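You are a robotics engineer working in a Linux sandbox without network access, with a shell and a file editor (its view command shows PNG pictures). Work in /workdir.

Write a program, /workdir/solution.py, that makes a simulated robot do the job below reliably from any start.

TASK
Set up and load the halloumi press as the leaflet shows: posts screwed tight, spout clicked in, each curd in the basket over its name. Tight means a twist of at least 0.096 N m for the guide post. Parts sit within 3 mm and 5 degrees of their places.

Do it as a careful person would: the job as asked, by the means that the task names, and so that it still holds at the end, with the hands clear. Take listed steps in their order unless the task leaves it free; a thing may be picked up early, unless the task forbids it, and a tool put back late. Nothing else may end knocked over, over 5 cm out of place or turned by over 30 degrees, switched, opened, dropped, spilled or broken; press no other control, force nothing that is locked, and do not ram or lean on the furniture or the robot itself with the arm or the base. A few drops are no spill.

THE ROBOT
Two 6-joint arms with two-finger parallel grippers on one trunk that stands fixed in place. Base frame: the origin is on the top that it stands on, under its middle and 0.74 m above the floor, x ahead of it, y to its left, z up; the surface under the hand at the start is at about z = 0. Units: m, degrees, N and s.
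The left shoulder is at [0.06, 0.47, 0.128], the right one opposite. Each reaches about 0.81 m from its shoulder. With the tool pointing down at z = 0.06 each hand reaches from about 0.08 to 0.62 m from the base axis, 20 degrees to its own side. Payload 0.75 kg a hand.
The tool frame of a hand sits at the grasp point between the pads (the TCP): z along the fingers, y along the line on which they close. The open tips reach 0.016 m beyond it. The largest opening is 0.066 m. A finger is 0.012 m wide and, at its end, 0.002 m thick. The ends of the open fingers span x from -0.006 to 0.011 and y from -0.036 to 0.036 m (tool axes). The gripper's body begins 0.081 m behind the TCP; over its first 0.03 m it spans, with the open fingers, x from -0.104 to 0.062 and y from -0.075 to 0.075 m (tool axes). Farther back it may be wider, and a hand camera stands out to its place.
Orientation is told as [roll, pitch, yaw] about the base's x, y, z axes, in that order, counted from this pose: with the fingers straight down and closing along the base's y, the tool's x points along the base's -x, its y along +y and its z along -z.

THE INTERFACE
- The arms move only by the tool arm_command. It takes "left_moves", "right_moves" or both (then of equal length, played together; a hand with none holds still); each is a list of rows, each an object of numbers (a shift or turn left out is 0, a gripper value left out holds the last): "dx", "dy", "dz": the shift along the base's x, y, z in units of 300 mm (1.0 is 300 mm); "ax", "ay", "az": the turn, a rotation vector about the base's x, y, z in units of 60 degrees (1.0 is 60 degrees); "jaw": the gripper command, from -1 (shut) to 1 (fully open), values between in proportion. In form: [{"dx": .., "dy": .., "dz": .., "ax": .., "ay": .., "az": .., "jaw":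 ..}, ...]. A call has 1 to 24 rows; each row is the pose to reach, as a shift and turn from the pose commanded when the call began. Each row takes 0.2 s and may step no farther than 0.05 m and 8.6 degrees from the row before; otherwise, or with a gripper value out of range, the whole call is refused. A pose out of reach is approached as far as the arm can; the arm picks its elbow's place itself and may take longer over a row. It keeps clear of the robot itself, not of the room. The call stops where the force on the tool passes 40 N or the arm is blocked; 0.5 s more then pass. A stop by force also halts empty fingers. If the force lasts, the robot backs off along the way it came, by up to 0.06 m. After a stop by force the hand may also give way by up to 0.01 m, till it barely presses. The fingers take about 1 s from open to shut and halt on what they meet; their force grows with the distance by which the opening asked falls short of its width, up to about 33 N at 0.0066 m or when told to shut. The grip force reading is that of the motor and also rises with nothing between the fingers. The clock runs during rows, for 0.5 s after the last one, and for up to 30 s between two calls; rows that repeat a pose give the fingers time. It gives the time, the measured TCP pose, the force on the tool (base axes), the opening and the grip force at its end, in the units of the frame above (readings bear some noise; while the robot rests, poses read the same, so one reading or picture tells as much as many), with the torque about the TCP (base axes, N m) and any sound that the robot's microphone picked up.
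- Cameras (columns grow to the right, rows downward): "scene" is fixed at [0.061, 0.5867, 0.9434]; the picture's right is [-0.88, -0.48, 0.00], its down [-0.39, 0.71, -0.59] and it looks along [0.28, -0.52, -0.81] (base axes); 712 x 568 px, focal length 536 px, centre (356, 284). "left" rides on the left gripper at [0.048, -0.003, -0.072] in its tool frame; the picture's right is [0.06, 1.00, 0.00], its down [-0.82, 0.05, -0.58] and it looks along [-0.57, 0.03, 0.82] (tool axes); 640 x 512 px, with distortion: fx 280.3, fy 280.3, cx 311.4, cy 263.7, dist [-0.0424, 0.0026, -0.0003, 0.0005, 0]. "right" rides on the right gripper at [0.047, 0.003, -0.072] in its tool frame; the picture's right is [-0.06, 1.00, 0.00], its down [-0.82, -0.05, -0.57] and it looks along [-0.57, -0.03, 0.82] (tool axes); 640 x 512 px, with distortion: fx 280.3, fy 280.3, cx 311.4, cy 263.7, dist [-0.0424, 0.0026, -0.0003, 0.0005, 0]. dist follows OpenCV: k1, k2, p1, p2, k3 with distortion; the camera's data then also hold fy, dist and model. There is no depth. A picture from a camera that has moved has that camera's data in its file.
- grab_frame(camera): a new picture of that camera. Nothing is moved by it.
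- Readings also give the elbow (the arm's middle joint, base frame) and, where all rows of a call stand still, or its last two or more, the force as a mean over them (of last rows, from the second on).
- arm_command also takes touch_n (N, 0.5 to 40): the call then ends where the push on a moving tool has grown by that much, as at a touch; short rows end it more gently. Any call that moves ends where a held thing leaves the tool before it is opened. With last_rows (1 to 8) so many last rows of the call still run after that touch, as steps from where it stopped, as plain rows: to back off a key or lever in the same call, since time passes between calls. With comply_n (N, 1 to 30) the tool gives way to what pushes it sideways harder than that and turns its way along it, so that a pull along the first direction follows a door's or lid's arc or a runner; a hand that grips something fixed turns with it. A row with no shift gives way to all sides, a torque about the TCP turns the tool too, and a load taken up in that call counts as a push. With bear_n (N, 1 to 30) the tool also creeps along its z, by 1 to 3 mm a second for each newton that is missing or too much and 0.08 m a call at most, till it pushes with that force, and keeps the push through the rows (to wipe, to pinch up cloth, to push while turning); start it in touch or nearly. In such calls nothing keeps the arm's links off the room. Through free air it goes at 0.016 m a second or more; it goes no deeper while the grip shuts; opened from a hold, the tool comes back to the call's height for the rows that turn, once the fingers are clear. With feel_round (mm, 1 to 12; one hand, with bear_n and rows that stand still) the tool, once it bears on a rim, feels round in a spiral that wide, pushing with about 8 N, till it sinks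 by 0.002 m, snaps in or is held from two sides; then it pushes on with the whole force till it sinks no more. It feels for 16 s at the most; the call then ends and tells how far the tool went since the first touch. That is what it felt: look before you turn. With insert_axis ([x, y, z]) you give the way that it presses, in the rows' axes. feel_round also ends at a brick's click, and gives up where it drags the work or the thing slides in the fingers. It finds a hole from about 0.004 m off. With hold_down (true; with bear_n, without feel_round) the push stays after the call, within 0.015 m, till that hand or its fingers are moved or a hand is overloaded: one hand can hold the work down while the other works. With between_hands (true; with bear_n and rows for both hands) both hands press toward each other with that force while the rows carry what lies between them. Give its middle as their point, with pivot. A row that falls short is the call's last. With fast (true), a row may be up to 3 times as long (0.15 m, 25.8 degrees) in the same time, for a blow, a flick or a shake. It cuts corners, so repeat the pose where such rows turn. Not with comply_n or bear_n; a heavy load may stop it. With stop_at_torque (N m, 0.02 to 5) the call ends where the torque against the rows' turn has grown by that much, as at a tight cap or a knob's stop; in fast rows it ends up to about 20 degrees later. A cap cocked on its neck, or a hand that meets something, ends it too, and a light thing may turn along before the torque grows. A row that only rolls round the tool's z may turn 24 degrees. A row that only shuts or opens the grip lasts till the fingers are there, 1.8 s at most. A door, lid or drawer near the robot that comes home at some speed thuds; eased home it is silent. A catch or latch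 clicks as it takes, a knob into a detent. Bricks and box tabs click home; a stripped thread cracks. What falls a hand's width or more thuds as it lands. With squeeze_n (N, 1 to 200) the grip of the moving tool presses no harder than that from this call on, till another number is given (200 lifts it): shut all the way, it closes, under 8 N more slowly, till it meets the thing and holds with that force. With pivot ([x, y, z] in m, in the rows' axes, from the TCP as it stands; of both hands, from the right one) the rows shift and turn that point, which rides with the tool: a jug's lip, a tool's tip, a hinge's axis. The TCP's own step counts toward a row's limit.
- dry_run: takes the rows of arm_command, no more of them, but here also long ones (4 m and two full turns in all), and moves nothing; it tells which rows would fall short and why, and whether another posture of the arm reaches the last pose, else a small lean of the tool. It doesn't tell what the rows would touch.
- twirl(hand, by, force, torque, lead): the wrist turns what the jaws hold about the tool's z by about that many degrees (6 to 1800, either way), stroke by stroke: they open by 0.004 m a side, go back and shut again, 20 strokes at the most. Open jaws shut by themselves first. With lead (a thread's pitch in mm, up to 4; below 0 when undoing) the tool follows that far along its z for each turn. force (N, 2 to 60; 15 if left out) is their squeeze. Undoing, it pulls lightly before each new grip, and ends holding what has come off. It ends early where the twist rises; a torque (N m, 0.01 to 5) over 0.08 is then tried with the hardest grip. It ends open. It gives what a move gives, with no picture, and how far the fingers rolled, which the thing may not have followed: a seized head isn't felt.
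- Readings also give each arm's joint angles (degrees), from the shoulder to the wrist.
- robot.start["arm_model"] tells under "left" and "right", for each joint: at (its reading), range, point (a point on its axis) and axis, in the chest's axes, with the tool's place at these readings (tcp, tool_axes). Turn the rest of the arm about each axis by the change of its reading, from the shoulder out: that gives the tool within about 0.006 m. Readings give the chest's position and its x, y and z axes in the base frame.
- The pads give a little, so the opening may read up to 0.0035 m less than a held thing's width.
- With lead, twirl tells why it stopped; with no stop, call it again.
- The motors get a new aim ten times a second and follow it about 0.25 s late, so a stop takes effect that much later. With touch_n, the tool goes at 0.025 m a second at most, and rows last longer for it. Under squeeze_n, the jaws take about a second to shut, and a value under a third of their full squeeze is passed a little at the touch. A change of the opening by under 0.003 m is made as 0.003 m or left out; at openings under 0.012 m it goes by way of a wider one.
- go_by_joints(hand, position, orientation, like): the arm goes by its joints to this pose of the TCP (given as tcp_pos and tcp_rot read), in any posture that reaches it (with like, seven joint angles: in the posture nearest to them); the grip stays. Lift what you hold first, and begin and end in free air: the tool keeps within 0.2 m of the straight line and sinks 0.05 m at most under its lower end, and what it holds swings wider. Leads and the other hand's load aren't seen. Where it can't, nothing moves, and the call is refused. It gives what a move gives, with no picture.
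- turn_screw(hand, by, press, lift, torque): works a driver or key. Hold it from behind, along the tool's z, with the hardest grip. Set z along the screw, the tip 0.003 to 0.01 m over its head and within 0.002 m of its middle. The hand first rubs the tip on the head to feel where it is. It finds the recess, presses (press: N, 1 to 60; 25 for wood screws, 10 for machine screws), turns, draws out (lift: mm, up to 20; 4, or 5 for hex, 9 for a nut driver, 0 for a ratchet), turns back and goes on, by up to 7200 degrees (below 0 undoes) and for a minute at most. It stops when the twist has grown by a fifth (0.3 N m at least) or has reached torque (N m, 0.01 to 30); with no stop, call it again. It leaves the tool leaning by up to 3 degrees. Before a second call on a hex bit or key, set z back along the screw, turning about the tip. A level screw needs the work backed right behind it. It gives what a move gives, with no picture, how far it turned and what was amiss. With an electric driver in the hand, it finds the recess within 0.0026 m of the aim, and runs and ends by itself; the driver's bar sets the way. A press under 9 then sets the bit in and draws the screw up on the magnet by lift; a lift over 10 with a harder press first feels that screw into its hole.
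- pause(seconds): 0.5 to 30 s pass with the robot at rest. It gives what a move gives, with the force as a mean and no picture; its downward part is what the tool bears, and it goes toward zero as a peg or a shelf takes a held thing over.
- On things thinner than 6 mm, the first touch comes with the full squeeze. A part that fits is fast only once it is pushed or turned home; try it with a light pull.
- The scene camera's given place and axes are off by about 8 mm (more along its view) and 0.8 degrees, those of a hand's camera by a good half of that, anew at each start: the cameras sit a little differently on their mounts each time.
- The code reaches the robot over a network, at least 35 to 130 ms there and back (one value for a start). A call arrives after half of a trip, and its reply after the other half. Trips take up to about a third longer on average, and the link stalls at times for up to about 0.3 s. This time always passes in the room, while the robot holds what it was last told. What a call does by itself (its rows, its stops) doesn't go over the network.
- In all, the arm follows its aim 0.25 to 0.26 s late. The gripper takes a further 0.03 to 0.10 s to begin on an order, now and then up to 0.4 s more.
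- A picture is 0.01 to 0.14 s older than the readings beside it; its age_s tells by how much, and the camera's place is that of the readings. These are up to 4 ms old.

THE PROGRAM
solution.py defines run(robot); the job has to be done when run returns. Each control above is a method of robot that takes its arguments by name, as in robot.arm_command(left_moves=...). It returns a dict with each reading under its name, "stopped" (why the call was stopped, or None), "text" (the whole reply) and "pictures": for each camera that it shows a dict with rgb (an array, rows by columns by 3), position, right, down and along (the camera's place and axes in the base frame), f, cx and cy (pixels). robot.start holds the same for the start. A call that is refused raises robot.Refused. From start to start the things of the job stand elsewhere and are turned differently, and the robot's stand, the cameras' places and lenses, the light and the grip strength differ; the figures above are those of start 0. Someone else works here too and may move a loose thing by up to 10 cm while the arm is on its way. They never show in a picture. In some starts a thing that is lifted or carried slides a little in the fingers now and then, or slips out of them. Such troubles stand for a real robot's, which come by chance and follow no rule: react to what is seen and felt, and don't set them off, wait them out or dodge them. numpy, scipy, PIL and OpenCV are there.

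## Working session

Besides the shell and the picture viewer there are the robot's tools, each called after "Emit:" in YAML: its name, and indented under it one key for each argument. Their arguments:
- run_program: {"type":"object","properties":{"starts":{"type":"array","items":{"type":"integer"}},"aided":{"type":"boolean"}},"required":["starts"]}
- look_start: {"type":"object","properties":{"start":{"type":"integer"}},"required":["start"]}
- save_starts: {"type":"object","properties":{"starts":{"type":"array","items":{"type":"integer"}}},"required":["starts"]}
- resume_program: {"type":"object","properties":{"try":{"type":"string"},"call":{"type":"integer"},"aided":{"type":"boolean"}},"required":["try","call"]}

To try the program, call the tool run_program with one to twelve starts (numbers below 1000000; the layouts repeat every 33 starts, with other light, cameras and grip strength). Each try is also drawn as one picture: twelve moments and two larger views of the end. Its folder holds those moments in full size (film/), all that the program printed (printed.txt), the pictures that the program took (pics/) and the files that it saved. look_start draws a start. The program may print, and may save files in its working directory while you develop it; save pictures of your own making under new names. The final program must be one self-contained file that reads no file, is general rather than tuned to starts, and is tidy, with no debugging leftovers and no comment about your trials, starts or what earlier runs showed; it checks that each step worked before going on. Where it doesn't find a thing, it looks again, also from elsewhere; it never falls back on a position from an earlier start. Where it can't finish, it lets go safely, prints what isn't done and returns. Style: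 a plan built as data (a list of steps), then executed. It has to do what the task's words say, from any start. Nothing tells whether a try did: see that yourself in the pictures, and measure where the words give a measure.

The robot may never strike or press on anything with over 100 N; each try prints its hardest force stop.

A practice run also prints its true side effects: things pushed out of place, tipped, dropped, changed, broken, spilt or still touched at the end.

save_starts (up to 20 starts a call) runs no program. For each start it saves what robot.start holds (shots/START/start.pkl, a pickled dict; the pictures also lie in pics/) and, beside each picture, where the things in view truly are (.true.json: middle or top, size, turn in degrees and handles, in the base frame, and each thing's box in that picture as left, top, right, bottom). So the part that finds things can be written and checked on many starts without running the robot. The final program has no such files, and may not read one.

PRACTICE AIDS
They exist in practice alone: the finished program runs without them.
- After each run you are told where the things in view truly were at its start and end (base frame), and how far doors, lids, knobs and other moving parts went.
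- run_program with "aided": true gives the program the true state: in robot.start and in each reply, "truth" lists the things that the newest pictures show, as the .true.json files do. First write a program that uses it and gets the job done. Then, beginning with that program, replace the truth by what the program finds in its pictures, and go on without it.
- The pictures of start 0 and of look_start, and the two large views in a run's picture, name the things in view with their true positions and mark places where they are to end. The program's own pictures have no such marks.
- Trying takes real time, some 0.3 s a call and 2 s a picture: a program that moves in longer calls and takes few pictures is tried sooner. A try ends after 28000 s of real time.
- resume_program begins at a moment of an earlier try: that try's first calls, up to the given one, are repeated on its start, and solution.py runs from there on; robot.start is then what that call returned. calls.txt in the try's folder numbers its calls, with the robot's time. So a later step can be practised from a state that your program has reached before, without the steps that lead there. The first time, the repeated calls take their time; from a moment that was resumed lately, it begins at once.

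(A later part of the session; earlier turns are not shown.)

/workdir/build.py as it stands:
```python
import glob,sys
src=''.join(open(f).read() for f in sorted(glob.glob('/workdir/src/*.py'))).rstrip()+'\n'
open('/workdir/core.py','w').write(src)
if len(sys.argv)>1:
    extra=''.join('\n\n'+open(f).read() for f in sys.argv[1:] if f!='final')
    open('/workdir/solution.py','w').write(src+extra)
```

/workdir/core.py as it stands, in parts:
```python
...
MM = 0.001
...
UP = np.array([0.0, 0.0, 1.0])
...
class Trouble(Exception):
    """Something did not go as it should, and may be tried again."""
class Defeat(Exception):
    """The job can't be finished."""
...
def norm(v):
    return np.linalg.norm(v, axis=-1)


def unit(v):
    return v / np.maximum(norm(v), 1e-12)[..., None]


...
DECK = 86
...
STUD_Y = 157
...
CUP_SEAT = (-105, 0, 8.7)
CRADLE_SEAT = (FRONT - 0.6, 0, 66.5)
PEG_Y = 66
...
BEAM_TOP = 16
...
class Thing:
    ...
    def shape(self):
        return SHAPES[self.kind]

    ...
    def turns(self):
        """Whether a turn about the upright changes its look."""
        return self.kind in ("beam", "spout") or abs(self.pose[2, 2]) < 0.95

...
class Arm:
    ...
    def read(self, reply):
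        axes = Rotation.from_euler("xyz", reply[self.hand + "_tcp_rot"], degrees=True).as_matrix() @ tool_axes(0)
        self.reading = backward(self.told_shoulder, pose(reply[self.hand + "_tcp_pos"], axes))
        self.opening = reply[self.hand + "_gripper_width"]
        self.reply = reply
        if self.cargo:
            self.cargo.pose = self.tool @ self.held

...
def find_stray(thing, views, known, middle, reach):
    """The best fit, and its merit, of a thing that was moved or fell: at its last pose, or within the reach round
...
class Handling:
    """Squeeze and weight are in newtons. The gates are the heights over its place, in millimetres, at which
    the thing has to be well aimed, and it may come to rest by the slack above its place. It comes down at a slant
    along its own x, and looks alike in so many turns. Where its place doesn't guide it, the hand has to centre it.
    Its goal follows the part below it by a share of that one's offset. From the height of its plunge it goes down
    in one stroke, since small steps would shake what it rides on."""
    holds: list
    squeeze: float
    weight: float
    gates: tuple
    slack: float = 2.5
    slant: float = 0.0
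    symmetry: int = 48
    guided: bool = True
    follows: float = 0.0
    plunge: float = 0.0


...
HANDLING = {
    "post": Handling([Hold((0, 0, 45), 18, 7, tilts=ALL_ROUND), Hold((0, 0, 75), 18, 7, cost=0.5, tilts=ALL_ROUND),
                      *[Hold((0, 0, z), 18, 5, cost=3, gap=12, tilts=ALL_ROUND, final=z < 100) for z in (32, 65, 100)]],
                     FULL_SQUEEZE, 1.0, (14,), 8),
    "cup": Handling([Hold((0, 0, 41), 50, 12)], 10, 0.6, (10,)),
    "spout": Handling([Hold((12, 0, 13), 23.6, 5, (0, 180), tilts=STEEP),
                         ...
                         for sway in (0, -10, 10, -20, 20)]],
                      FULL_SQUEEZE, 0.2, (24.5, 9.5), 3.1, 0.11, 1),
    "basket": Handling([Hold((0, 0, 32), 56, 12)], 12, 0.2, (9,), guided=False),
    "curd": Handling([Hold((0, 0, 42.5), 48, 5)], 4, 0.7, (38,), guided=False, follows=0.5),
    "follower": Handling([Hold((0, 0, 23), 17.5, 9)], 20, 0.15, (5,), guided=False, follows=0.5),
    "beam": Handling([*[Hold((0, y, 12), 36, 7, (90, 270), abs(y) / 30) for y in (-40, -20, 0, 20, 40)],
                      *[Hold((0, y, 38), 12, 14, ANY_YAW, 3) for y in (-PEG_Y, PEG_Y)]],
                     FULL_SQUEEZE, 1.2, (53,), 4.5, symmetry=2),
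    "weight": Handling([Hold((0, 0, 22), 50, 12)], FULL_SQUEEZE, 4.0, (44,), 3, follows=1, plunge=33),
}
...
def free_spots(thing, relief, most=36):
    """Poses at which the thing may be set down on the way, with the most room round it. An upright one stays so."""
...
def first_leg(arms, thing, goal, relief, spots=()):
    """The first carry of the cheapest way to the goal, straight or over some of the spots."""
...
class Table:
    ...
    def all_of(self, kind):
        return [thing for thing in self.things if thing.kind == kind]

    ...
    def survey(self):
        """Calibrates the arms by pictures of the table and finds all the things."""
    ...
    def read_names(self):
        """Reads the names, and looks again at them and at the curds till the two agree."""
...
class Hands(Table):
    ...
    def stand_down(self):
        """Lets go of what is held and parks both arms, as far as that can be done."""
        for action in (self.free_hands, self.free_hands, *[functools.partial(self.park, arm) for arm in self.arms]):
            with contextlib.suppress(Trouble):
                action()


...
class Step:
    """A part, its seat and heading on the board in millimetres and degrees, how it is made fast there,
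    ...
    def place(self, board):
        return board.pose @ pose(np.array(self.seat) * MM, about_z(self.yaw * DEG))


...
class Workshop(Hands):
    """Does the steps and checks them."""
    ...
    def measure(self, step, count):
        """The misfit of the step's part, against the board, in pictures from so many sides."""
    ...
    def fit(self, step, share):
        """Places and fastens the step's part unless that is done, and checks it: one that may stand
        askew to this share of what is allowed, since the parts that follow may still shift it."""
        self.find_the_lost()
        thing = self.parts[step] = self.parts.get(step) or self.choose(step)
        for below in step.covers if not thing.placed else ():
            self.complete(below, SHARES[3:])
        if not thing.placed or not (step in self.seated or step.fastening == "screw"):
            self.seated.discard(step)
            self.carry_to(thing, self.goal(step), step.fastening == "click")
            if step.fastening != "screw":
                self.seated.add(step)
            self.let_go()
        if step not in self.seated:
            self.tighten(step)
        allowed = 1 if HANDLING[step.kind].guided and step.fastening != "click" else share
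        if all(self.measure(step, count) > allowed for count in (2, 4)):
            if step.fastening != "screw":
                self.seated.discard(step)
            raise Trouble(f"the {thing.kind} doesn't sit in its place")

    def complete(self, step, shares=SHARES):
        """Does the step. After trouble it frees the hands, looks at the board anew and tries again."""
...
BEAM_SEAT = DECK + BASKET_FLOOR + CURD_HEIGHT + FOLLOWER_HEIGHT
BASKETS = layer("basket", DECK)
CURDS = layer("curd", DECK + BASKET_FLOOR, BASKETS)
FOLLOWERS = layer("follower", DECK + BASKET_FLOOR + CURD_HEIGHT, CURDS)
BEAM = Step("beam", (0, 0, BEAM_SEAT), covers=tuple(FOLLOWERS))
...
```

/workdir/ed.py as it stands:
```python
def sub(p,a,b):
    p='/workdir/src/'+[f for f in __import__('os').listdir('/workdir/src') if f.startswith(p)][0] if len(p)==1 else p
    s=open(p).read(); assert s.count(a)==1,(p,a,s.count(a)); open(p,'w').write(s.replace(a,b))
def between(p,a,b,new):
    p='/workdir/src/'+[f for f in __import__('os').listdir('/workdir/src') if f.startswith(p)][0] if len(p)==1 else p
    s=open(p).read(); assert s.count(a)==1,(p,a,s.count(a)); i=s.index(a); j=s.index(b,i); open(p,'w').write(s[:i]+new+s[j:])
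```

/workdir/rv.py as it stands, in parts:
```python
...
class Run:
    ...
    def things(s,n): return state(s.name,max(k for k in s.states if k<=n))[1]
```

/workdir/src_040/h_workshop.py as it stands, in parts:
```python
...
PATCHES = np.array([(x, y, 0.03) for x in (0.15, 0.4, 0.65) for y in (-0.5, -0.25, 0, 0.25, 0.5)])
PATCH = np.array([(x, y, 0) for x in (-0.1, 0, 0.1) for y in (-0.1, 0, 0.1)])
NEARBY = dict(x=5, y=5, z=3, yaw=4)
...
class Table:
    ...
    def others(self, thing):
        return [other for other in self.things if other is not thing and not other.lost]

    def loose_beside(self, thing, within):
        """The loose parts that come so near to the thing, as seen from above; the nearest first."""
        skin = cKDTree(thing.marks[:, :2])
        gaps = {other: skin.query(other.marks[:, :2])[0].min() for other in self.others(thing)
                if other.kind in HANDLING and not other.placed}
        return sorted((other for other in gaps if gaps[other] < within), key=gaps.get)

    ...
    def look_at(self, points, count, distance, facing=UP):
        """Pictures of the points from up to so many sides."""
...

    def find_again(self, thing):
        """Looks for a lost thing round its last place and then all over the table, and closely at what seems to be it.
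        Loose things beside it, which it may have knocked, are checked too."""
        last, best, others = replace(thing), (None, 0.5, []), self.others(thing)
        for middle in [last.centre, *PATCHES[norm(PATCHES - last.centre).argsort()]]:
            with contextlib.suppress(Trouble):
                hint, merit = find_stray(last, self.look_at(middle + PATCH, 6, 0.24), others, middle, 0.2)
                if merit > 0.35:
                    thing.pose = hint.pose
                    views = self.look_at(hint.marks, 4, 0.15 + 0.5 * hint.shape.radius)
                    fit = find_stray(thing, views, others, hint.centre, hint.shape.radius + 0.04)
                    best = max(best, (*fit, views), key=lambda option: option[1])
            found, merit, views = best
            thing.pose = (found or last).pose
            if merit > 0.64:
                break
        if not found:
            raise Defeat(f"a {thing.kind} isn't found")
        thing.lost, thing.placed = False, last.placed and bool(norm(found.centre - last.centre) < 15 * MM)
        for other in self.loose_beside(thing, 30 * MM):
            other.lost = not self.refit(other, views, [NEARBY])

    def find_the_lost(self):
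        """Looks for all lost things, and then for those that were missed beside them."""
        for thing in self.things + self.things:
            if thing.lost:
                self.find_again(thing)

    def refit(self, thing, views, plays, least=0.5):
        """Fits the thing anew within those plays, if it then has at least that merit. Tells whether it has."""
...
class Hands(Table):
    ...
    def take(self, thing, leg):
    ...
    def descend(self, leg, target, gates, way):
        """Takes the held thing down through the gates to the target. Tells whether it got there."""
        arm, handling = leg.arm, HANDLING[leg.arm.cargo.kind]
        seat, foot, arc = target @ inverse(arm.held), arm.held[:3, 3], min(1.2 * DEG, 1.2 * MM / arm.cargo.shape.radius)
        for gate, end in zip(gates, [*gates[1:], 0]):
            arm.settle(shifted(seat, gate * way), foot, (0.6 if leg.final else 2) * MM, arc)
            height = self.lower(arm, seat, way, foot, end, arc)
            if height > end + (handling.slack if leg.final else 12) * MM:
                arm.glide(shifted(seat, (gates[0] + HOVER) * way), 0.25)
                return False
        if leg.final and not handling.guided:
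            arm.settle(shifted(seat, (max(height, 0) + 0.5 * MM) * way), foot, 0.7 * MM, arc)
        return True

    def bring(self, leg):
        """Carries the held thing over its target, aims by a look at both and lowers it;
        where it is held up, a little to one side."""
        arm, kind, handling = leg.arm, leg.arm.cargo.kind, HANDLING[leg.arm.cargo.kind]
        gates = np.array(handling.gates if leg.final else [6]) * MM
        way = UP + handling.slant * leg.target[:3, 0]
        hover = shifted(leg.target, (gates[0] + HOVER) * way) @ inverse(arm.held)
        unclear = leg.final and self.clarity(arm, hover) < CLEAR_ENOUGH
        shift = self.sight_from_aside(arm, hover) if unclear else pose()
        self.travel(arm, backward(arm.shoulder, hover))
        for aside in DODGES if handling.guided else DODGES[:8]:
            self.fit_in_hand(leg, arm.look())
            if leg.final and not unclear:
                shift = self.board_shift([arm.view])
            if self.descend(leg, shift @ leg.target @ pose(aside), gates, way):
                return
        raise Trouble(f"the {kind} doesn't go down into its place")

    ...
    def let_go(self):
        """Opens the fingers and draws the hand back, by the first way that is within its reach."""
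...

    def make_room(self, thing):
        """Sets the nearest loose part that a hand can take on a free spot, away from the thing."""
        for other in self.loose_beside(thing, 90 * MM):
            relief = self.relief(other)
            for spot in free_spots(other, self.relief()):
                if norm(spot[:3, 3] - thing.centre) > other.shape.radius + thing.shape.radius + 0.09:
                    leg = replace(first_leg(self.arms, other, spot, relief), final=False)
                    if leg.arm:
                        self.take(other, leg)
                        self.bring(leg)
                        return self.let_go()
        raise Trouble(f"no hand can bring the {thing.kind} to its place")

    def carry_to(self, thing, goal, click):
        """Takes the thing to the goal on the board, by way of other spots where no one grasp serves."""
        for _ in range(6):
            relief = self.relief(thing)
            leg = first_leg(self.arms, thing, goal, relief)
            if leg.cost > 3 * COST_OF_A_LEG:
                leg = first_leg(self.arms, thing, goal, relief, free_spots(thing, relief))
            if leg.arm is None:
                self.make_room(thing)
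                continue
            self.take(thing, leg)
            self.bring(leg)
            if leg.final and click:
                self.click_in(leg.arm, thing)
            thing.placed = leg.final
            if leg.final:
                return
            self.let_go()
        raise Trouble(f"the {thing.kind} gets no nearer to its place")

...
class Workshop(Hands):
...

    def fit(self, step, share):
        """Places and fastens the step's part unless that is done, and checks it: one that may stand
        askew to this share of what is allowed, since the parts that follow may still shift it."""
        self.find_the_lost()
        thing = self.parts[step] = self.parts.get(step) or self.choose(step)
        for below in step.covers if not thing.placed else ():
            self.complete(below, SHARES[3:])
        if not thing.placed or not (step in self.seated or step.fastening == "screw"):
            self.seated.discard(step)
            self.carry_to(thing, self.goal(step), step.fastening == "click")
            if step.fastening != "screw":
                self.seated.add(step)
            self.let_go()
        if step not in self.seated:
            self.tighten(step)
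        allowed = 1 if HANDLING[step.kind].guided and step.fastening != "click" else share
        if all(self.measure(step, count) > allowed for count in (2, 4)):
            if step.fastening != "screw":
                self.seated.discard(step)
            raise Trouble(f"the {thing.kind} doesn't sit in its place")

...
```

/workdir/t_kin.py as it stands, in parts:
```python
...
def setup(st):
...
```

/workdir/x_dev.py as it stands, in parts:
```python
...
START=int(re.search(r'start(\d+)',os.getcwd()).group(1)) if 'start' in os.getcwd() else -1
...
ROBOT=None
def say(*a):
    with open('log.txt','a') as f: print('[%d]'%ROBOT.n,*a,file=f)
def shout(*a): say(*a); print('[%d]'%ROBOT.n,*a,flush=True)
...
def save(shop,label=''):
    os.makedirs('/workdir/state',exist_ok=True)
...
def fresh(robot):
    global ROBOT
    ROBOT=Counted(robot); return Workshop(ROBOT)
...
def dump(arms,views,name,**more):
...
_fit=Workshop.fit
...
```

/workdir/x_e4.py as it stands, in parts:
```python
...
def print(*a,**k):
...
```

```bash
cd /workdir && python3 - <<'E'
import re,glob,numpy as np
np.set_printoptions(precision=1,suppress=True,linewidth=200)
for d in sorted(glob.glob('runs/040_*')+glob.glob('runs/036_*')):
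    s=open(d+'/log.txt').read()
    if '=== STEP 16' not in s or '=== STEP 17' not in s: continue
    s=s[s.index('=== STEP 16'):s.index('=== STEP 17')]
    m=re.findall(r'lower to 0: (\S+) lateral \[([^\]]*)\] z \[([^\]]*)\] rot \[([^\]]*)\]',s)
    h,l,z,r=m[-1]; z=np.array(z.split(),float)
    print(d[5:],h,len(z),z[-12:],'rot',r, re.findall(r'PLACE beam (\[.*?\])',s)[-1])
E
```

```text
036_start167 0.5 23 [ 0.2 -0.6 -1.7 -0.1  0.9 -0.  -1.  -0.7 -0.6 -1.5 -0.8 -0.5] rot  0.1 -0.1 -0.  [ 0.8 -1.  -0.   0.1 -0.2 -0.1]
036_start168 -0.3 16 [-0.9 -1.1 -1.1 -1.1  0.7  0.5  0.8 -0.7 -1.5  0.3 -1.2  0.3] rot -0.   0.1  0.2 [ 0.3 -1.  -0.2 -0.   0.3 -0.1]
036_start169 0.8 30 [ 2.5  1.1  1.2  2.3  1.8 -1.1  0.2 -1.4 -0.8 -1.3 -2.9 -4.8] rot  0.3  0.1 -0.2 [ 0.5 -0.6 -0.2 -0.2  0.1 -0.1]
036_start171 -0.1 23 [-1.9 -1.7 -0.4 -0.9 -0.1  0.5 -1.9 -0.5 -0.3 -1.5  0.5  0.5] rot 0.  0.1 0.1 [ 0.5 -0.6  0.5  0.  -0.1 -0.1]
036_start172 0.2 27 [ 0.5 -0.4  1.   0.5 -1.4 -1.8 -2.2 -0.3 -1.4 -0.9 -2.4 -2.2] rot  0.3  0.1 -0.  [-0.3 -1.1  0.4  0.3 -0.1  0.1]
036_start176 0.6 22 [-0.6  0.5  0.2  0.5  0.2  0.4 -0.5 -0.4  0.4  0.8 -1.1 -0.5] rot 0.1 0.1 0.2 [ 0.2 -1.6  0.5  0.2 -0.3 -0. ]
036_start183 0.5 16 [ 0.3  0.9  0.8 -0.1  0.8 -0.6  1.1 -0.2 -0.7 -0.4 -0.9 -2.5] rot 0.2 0.2 0.2 [ 0.1 -1.   0.  -0.   0.2 -0.1]
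036_start184 0.3 26 [ 0.7 -0.1 -0.4 -2.4 -1.5  0.7 -0.3 -0.3  0.4  0.4 -2.5 -0.3] rot  0.1 -0.2  0.1 [-0.3 -0.9  0.5  0.1 -0.2 -0.1]
036_start187 0.5 21 [ 0.7  0.4  1.2  0.3  1.3 -0.4  0.4  1.1 -1.  -0.9 -0.9 -2.5] rot  0.1 -0.2  0.1 [-0.6 -0.2 -0.1  0.1  0.1 -0. ]
036_start188 1.0 28 [-0.  -0.3 -1.1 -3.1  0.  -0.3 -4.5 -1.9 -0.3 -1.7 -3.2 -5. ] rot -0.4  0.2 -0.1 [-0.3 -0.1  2.   0.3  0.5 -0.2]
036_start191 1.3 21 [-0.  -0.4  0.3  1.   0.5 -2.1 -1.4 -1.3 -0.7 -1.7 -3.3 -5.3] rot  0.7  0.6 -0.1 [-0.  -1.1 -0.   0.1 -0.7  0.1]
040_start203 0.7 18 [-2.2  0.   0.9 -0.2  0.2  0.7 -0.8 -0.6 -0.3  0.8 -1.3 -0.4] rot  0.  -0.2  0.1 [-0.9  0.9 -0.6 -0.2 -0.8 -0.4]
040_start207 0.2 26 [-3.9 -3.4  3.7 -0.7  0.5 -1.2 -1.5  1.3  0.7  0.8 -0.2  0.3] rot  0.1 -0.1 -0.  [-0.4 -0.5  0.2  0.1 -0.1  0.1]
040_start213 0.7 27 [-0.7 -0.7  0.4 -0.  -0.3 -1.2 -0.7 -2.1 -1.8 -3.  -2.9 -4.7] rot -0.6  0.6  0.2 [ 0.6  1.   0.3  0.  -0.3 -0. ]
040_start218 0.3 22 [ 0.4  0.3  1.9  2.1  2.   1.   1.1  1.6 -1.2  0.1 -0.3 -0.3] rot  0.1 -0.3 -0.2 [-0.4  0.4  0.  -0.3 -0.3  0.1]
040_start219 2.7 23 [-0.   0.4 -2.2 -0.6 -1.1  0.4  1.1 -0.4 -0.9 -2.2 -4.4 -6.7] rot -0.3  0.2  0.1 [-1.7 -0.4  0.6 -0.3 -0.3  0. ]
040_start223 1.5 19 [-0.1  1.4 -0.1  0.6  2.   1.1  0.6  1.  -0.6 -2.  -3.8 -5.5] rot  0.4  0.9 -0.  [ 1.1 -1.5 -0.6  0.2 -0.2  0.2]
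040_start225 -0.9 24 [-0.2  1.3 -0.4 -0.2  0.8  0.5 -0.2  0.2  0.5  0.2 -0.4  0.9] rot -0.1 -0.2 -0.  [ 1.3 -0.4 -0.7 -0.3  0.1  0.1]
040_start227 1.3 25 [-0.3  0.  -0.2  1.4 -0.  -0.4 -1.1 -0.7 -0.8 -1.1 -3.  -5.3] rot -0.6  0.4 -0.1 [-0.4  0.6  0.4 -0.   0.  -0. ]
```

```bash
cd /workdir && grep -n "gates" src/*.py | cut -c1-200 && python3 - <<'E'
from ed import *
between('g','''    """Squeeze and weight are in newtons.''','''    holds: list''','''    """Squeeze and weight are in newtons. The gates are the heights over its place, in millimetres, at which
    the thing has to be well aimed. At the last it is let go, or where it comes to rest by the slack above that.
    It comes down at a slant along its own x, and looks alike in so many turns. Where its place doesn't guide it,
    the hand has to centre it. Its goal follows the part below it by a share of that one's offset.
    From the height of its plunge it goes down in one stroke, since small steps would shake what it rides on."""
''')
sub('g','FULL_SQUEEZE, 1.0, (14,), 8)','FULL_SQUEEZE, 1.0, (14, 0), 8)')
sub('g','10, 0.6, (10,))','10, 0.6, (10, 0))')
sub('g','(24.5, 9.5), 3.1','(24.5, 9.5, 0), 3.1')
sub('g','12, 0.2, (9,)','12, 0.2, (9, 0)')
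sub('g','4, 0.7, (38,)','4, 0.7, (38, 0)')
sub('g','20, 0.15, (5,)','20, 0.15, (5, 0)')
sub('g','(53,), 4.5, symmetry=2','(53, 4), 4, symmetry=2')
sub('g','4.0, (44,), 3','4.0, (44, 0), 3')
sub('h','zip(gates, [*gates[1:], 0])','zip(gates, gates[1:])')
sub('h','handling.gates if leg.final else [6])','handling.gates if leg.final else (6, 0))')
between('h','''    def find_again(self, thing):''','''    def find_the_lost''','''    def find_again(self, thing):
        """Looks for a lost thing round its last place and then all over the table, and closely at what seems to be it.
        Loose things beside that, which it may have knocked, are checked first."""
        last, best, thing.lost = replace(thing), (None, 0.5), False
        for middle in [last.centre, *PATCHES[norm(PATCHES - last.centre).argsort()]]:
            with contextlib.suppress(Trouble):
                hint, merit = find_stray(last, self.look_at(middle + PATCH, 6, 0.24), self.others(thing), middle, 0.2)
                if merit > 0.35:
                    thing.pose = hint.pose
                    views = self.look_at(hint.marks, 4, 0.15 + 0.5 * hint.shape.radius)
                    for other in self.loose_beside(thing, 30 * MM):
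                        other.lost = not self.refit(other, views, [NEARBY])
                    fit = find_stray(thing, views, self.others(thing), hint.centre, hint.shape.radius + 0.04)
                    best = max(best, fit, key=lambda option: option[1])
            found, merit = best
            thing.pose = (found or last).pose
            if merit > 0.64:
                break
        if not found:
            raise Defeat(f"a {thing.kind} isn't found")
        thing.placed = last.placed and bool(norm(found.centre - last.centre) < 15 * MM)

''')
between('h','''    def make_room(self, thing):''','''    def carry_to''','''    def set_aside(self, thing, spots):
        """Sets the thing on the first of the spots that a hand can bring it to. Tells whether there is one."""
        relief = self.relief(thing)
        for spot in spots:
            leg = replace(first_leg(self.arms, thing, spot, relief), final=False)
            if leg.arm:
                self.take(thing, leg)
                self.bring(leg)
                self.let_go()
                return True
        return False

    def make_room(self, thing):
        """Sets the nearest loose part that a hand can take on a free spot, away from the thing."""
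        for other in self.loose_beside(thing, 90 * MM):
            apart, spots = other.shape.radius + thing.shape.radius + 0.09, free_spots(other, self.relief())
            if self.set_aside(other, [spot for spot in spots if norm(spot[:3, 3] - thing.centre) > apart]):
                return
        raise Trouble(f"no hand can bring the {thing.kind} to its place")

''')
sub('h','''    def fit(self, step, share):''','''    def uncover(self, step):
        """Sets the parts that cover the step's part on the table, from the top down."""
        for above, thing in self.parts.items():
            if step in above.covers and thing.placed:
                self.uncover(above)
                if not self.set_aside(thing, free_spots(thing, self.relief())):
                    raise Defeat(f"no hand can take the {thing.kind} off {step}")

    def fit(self, step, share):''')
sub('h','''            self.seated.discard(step)
            self.carry_to(''','''            self.seated.discard(step)
            self.uncover(step)
            self.carry_to(''')
E
grep -n "gates" x_*.py t_exp.py t_kin.py | cut -c1-160; sed -n '/^def layer/,$p' src/h_workshop.py
```

```text
src/g_planning.py:26:    """Squeeze and weight are in newtons. The gates are the heights over its place, in millimetres, at which
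src/g_planning.py:34:    gates: tuple
src/g_planning.py:252:    rises = [HANDLING[kind].gates[0] * MM + HOVER] + [LIFT] * (len(poses) - 1)
src/h_workshop.py:291:        rise = handling.gates[0] * MM + HOVER if thing.placed else LIFT
src/h_workshop.py:327:    def descend(self, leg, target, gates, way):
src/h_workshop.py:328:        """Takes the held thing down through the gates to the target. Tells whether it got there."""
src/h_workshop.py:331:        for gate, end in zip(gates, [*gates[1:], 0]):
src/h_workshop.py:335:                arm.glide(shifted(seat, (gates[0] + HOVER) * way), 0.25)
src/h_workshop.py:345:        gates = np.array(handling.gates if leg.final else [6]) * MM
src/h_workshop.py:347:        hover = shifted(leg.target, (gates[0] + HOVER) * way) @ inverse(arm.held)
src/h_workshop.py:355:            if self.descend(leg, shift @ leg.target @ pose(aside), gates, way):
src/h_workshop.py:383:                arm.glide(shifted(arm.tool, (HANDLING[origin.kind].gates[0] * MM + HOVER) * UP), 0.25)
def layer(kind, height, below=None):
    """A step for each of the board's rings, each one covering that of the layer below."""
    return [Step(kind, (0, y, height), covers=(below[i],) if below else ()) for i, y in enumerate(RING_Y)]


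BEAM_SEAT = DECK + BASKET_FLOOR + CURD_HEIGHT + FOLLOWER_HEIGHT
BASKETS = layer("basket", DECK)
CURDS = layer("curd", DECK + BASKET_FLOOR, BASKETS)
FOLLOWERS = layer("follower", DECK + BASKET_FLOOR + CURD_HEIGHT, CURDS)
BEAM = Step("beam", (0, 0, BEAM_SEAT), covers=tuple(FOLLOWERS))
PLAN = [
    *[Step("post", (0, y, DECK), fastening="screw") for y in (STUD_Y, -STUD_Y)],
    Step("cup", CUP_SEAT),
    Step("spout", CRADLE_SEAT, 180, "click"),
    *BASKETS,
    *CURDS,
    *FOLLOWERS,
    BEAM,
    *[Step("weight", (0, y, BEAM_SEAT + BEAM_TOP), covers=(BEAM,)) for y in (PEG_Y, -PEG_Y)],
]


def run(robot):
    shop, left = Workshop(robot), list(PLAN)
    try:
        shop.survey()
        shop.read_names()
        while left:
            shop.complete(left[0])
            left.pop(0)
    except (Trouble, Defeat) as reason:
        print(f"Stopped, for {reason}. Not done: {'; '.join(map(str, left))}.")
    finally:
        shop.stand_down()
```

```bash
cd /workdir && python3 - <<'E'
from ed import *
between('h','''    def uncover(self, step):''','''    def fit(self, step, share):''','''    def lying_on(self, step):
        """The steps whose parts now cover the step's part."""
        return [above for above, thing in self.parts.items() if step in above.covers and thing.placed]

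    def uncover(self, step):
        """Sets the parts that cover the step's part on the table, from the top down."""
        for above in self.lying_on(step):
            self.uncover(above)
            if not self.set_aside(self.parts[above], free_spots(self.parts[above], self.relief())):
                raise Defeat(f"no hand can take the {above.kind} off {step}")

''')
sub('h','''        allowed = 1 if HANDLING[step.kind].guided and step.fastening != "click" else share
''','''        allowed = 1 if self.lying_on(step) or (HANDLING[step.kind].guided and step.fastening != "click") else share
''')
between('h','''PLAN = [''','''def run(robot)''','''LOADS = [Step("weight", (0, y, BEAM_SEAT + BEAM_TOP), covers=(BEAM,)) for y in (PEG_Y, -PEG_Y)]
PLAN = [
    *[Step("post", (0, y, DECK), fastening="screw") for y in (STUD_Y, -STUD_Y)],
    Step("cup", CUP_SEAT),
    Step("spout", CRADLE_SEAT, 180, "click"),
    *BASKETS,
    *CURDS,
    *FOLLOWERS,
    BEAM,
    *LOADS,
]
# Loading may shift the followers. A step that is done is only checked, and mended in need.
REVIEW = [*FOLLOWERS, BEAM, *LOADS]


''')
sub('h','Workshop(robot), list(PLAN)','Workshop(robot), PLAN + REVIEW')
sub('h',"map(str, left))}","map(str, dict.fromkeys(left)))}")
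E
cat > x_e5.py <<'E'
# dev: full run; views of the covered followers for study; review; then a forced mend
import random,builtins
def print(*a,**k):
    if not str(a[0]).startswith('Trouble with'): builtins.print(*a,**k)
RND=random.Random(START); NOW=[None]
class Logged:
    def __init__(s,r): s.__dict__.update(r=r,start=r.start,Refused=r.Refused)
    def __getattr__(s,k):
        f=getattr(s.r,k)
        def g(*a,**kw):
            out=f(*a,**kw)
            if out.get('truth'):
                with open('truth.pkl','ab') as o: pickle.dump((ROBOT.n,NOW[0],out['truth']),o)
            return out
        return g
def fit(s,step,tol):
    try: _fit(s,step,tol)
    except Trouble as e: (shout if NOW[0]>=16 else say)('TROUBLE step',PLAN.index(step),e); raise
Workshop.fit=fit
def run(robot):
    shop=fresh(Logged(robot)); shop.survey(); shop.read_names(); say(shop.names,[(t.flavour,t.lost) for t in shop.all_of('curd')])
    try:
        for i in range(len(PLAN)):
            NOW[0]=i; say('=== STEP',i,PLAN[i].kind); save(shop); shop.complete(PLAN[i])
        NOW[0]=19; say('=== STEP 19 study'); save(shop)
        for k,step in enumerate(FOLLOWERS):
            marks=replace(shop.parts[step],pose=step.place(shop.board)).marks
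            for tag,facing in (('up',UP),('side',unit(np.array([-1,0,.7])))):
                with contextlib.suppress(Trouble):
                    V=shop.look_at(marks,4,0.16,facing)
                    dump(shop.arms,V,f'cov_{k}_{tag}.pkl',things=[dict(t.__dict__) for t in shop.things],index=shop.things.index(shop.parts[step]),n=ROBOT.n)
        NOW[0]=20; say('=== STEP 20 forced mend'); save(shop)
        step=RND.choice(FOLLOWERS); shop.seated.discard(step); shop.complete(step)
        NOW[0]=21; say('=== STEP 21 rebuild'); save(shop)
        for step in [BEAM,*LOADS]: shop.complete(step)
        NOW[0]=22; say('=== STEP 22 review'); save(shop)
        shout('followers',*['%.2f'%shop.measure(step,2) for step in FOLLOWERS]); shout('DONE')
    except (Trouble,Defeat) as e: shout('GIVEN UP',NOW[0],e)
    finally: shop.stand_down()
E
python3 build.py x_dev.py x_e5.py && python3 -c "import solution" && awk 'length>120' core.py; cat t_kin.py | head -60; ls state | grep "040_start219"
```

```text
# offline kinematic dry run of the whole plan: perfect moves, perfect sight
from dv import *
import sys, traceback
LEAN=[]
def send(a,c,**o):
    c=np.array(c); a.calls[0]+=1
    assert len(c)<=23,len(c)
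    a.command=c[-1]; a.clicked=True; a.reply={'stopped':None,'text':'snap',a.hand+'_moment':[0,0,0.3*(a.jaw==0)]}
def drive(a,t,free=True,relax=True):
    send(a,list(t)+[t[-1]]*4*relax); a.reading=t[-1]-a.offsets
    if a.cargo: a.cargo.pose=a.tool@a.held
    if a.cargo and a.cargo.kind!='post':
        P=a.tool_at(t)@a.held; LEAN.append((a.cargo.kind,lean(P).max()/DEG,P[:,2,3].max(),len(t)))
    if not within_limits(t,5.5*DEG): LOG.append('LIMIT %s'%np.round(t[np.argmax(strain(t))]/DEG))
def grip(a,o,**k): a.jaw=min(o,WIDEST); a.opening=a.jaw if o>0 else .017
def look(a):
    a.view=copy.copy(a.probe); a.view.opening=a.opening; a.view.stand_at(a.tool); return a.view
_sfa=Hands.sight_from_aside
def sfa(s,a,hover):
    c=s.clarity(a,hover); r=_sfa(s,a,hover); LOG.append('{c%.1f>%.1f}'%(c,s.clarity(a,a.tool))); return r
Hands.sight_from_aside=sfa
Arm.send,Arm.drive,Arm.grip,Arm.look=send,drive,grip,look
Table.refit=lambda s,t,v,*a,**k:True
Table.board_shift=lambda s,*a,**k:np.eye(4)
Workshop.fit_in_hand=lambda *a:None
import copy
Workshop.close_on=lambda s,a,t,w:(a.grip(0),setattr(a,'opening',w))
_take=Workshop.take
def take(s,t,leg):
    LOG.append('%s%d/%d(%.0f)'%(leg.arm.hand[0].upper(),lean(-t.pose@leg.grasp.tool)/DEG+.5,lean(-leg.target@leg.grasp.tool)/DEG+.5,leg.cost)+('' if leg.final else '>[%.2f %.2f]>'%tuple(leg.target[:2,3]))); _take(s,t,leg)
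Workshop.take=take
_bs=best_stroke
def bs(*a):
    arm,S=_bs(*a); LOG.append('screw%s%d/%d'%(arm.hand[0].upper(),lean(-S[0])/DEG+.5,5*len(S)-5)); return arm,S
core.best_stroke=bs
K={'plain curd':'plain','mint curd':'mint','chilli curd':'chilli'}
def setup(st):
    A,V=load(st)
    for v in V: v.arm.probe=v
    del V
    s=Workshop.__new__(Workshop); s.arms=list(A.values()); s.parts={}; s.seated=set(); s.carried=s.busy=None
    s.names=dict(zip(RING_Y,('plain','mint','plain','chilli'))); calls=[0]
    for a in s.arms: a.calls=calls; a.cargo=None; a.shunned=[]; a.clicked=False; a.friction=FRICTION; a.load=0; a.jaw=a.opening=WIDEST; a.reading=stance(a,*PARKED)-a.offsets
    s.things=[Thing(k,T) for k,T in pickle.load(open(f'v/things{st}.pkl','rb'))]
    TR=[t for t in truth(st) if t['name'] in K]; left=['plain','plain','mint','chilli']
    for t in s.all_of('curd'):
        for x in TR:
            if norm(np.array(x['centre'])[:2]-t.centre[:2])<.02 and not t.flavour: t.flavour=K[x['name']]; left.remove(t.flavour)
    for t in s.all_of('curd'):
        if not t.flavour: t.flavour=left.pop()
    return s
if __name__=='__main__':
  for st in map(int,sys.argv[1:]):
    SHOP=s=setup(st); t0=time.time(); out=[]; LOG=[]; ROWS=[]
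    for step in PLAN:
        LOG.clear()
        try: s.fit(step,.75)
        except (Trouble,Defeat) as e:
            LOG.append('FAIL<%s @%s>'%(e,'/'.join(f.name for f in traceback.extract_tb(e.__traceback__)[2:5])))
            t=s.parts[step]; s.seated.add(step)
040_start219_1017.pkl
040_start219_1133.pkl
040_start219_1200.pkl
040_start219_138.pkl
040_start219_1381.pkl
040_start219_1530.pkl
040_start219_1718.pkl
040_start219_1893.pkl
040_start219_1944.pkl
040_start219_1998.pkl
040_start219_2068.pkl
040_start219_2128.pkl
040_start219_2260.pkl
040_start219_2309.pkl
040_start219_2364.pkl
040_start219_434.pkl
040_start219_660.pkl
040_start219_702.pkl
040_start219_801.pkl
040_start219_842.pkl
```

```bash
cd /workdir && sed -n 60,80p t_kin.py; cat > t_mend.py <<'E'
import t_kin
from t_kin import *
for st in map(int,sys.argv[1:]):
    s=setup(st); t_kin.LOG=LOG=[]; t0=time.time()
    for step in PLAN:
        t=[t for t in s.all_of(step.kind) if t not in s.parts.values()][0]; s.parts[step]=t; t.pose=step.place(s.board); t.placed=True; s.seated.add(step)
    s.seated.discard(FOLLOWERS[st%4])
    try:
        for step in REVIEW: s.fit(step,.75)
    except (Trouble,Defeat) as e: LOG.append('FAIL<%s @%s>'%(e,'/'.join(f.name for f in traceback.extract_tb(e.__traceback__)[2:6])))
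    print(st,'%.0fs'%(time.time()-t0),s.arms[0].calls,' '.join(LOG),flush=True)
E
(python3 t_mend.py 1 3 6 9 > m1.txt 2>&1 &) ; python3 t_mend.py 12 21 29 32; sleep 5; cat m1.txt
```

```text
            t=s.parts[step]; s.seated.add(step)
            t.pose=step.place(s.board); t.placed=True; s.carried=s.busy=None
            for a in s.arms: a.reading=stance(a,*PARKED)-a.offsets; a.jaw=a.opening=WIDEST; a.cargo=None
        if LEAN and max(l[1] for l in LEAN)>12: LOG.append('{LEAN %.0f}'%max(l[1] for l in LEAN))
        ROWS+=[(sum(l[3] for l in LEAN),max([l[2] for l in LEAN]+[0]))]; LEAN.clear()
        txt=step.kind[:4]+':'+''.join(LOG)
        if 'FAIL' in txt or '{' in txt or 'LIMIT' in txt or step.kind in('post','beam','spout') or any('(%d)'%c in txt for c in range(13,99)): out.append(txt)
    print(st,'%.0fs'%(time.time()-t0),s.arms[0].calls,'rows %d z %.3f'%(np.sum(ROWS,0)[0],np.mean(ROWS[2:],0)[1]),*out,flush=True)
12 16s [237] L32/32(5)>[0.20 -0.00]> R32/32(5)>[0.10 -0.00]> R24/24(8)>[0.27 0.01]> L16/16(6) L32/32(9) L32/32(6) R32/32(6)
21 16s [224] L40/40(7)>[0.20 -0.00]> R32/32(5)>[0.28 -0.00]> R24/24(8)>[0.12 -0.00]> R40/40(7) R32/32(9) L40/40(7) R32/32(6)
29 29s [253] L24/24(5)>[0.20 -0.00]> R24/24(5)>[0.10 -0.00]> R32/32(15)>[0.51 -0.00]> L24/24(5) R32/32(14) {c2.1>3.9} L24/24(5) R24/24(5)
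32 13s [238] R8/8(4)>[0.20 -0.00]> L24/24(5)>[0.10 -0.00]> L24/24(8)>[0.54 -0.00]> R0/0(4) L24/24(8) R8/8(4) L24/24(5)
1 16s [229] L24/24(5)>[0.20 -0.00]> R40/40(7)>[0.28 -0.00]> L24/24(8)>[0.12 -0.00]> L24/24(5) L24/24(8) L24/24(5) R40/40(7)
3 15s [215] R32/32(6)>[0.20 -0.00]> R16/16(5)>[0.28 -0.00]> R16/16(7)>[0.12 -0.00]> R0/0(5) R16/16(7) R40/40(6) R16/16(5)
6 15s [220] L24/24(5)>[0.20 -0.00]> R32/32(6)>[0.10 -0.00]> L16/16(8)>[0.27 0.04]> L32/32(5) L24/24(8) L24/24(5) L40/40(6)
9 18s [227] L40/40(7)>[0.20 -0.00]> R32/32(5)>[0.28 -0.00]> R24/24(8)>[0.12 -0.00]> R32/32(7) R32/32(9) R48/48(8) R32/32(6)
```

```bash
cd /workdir && rm -rf src_041 && cp -r src src_041 && python3 build.py x_dev.py x_e5.py && df -h /workdir | tail -1
```

```text
/dev/vda        252G   19G   63G  24% /
```

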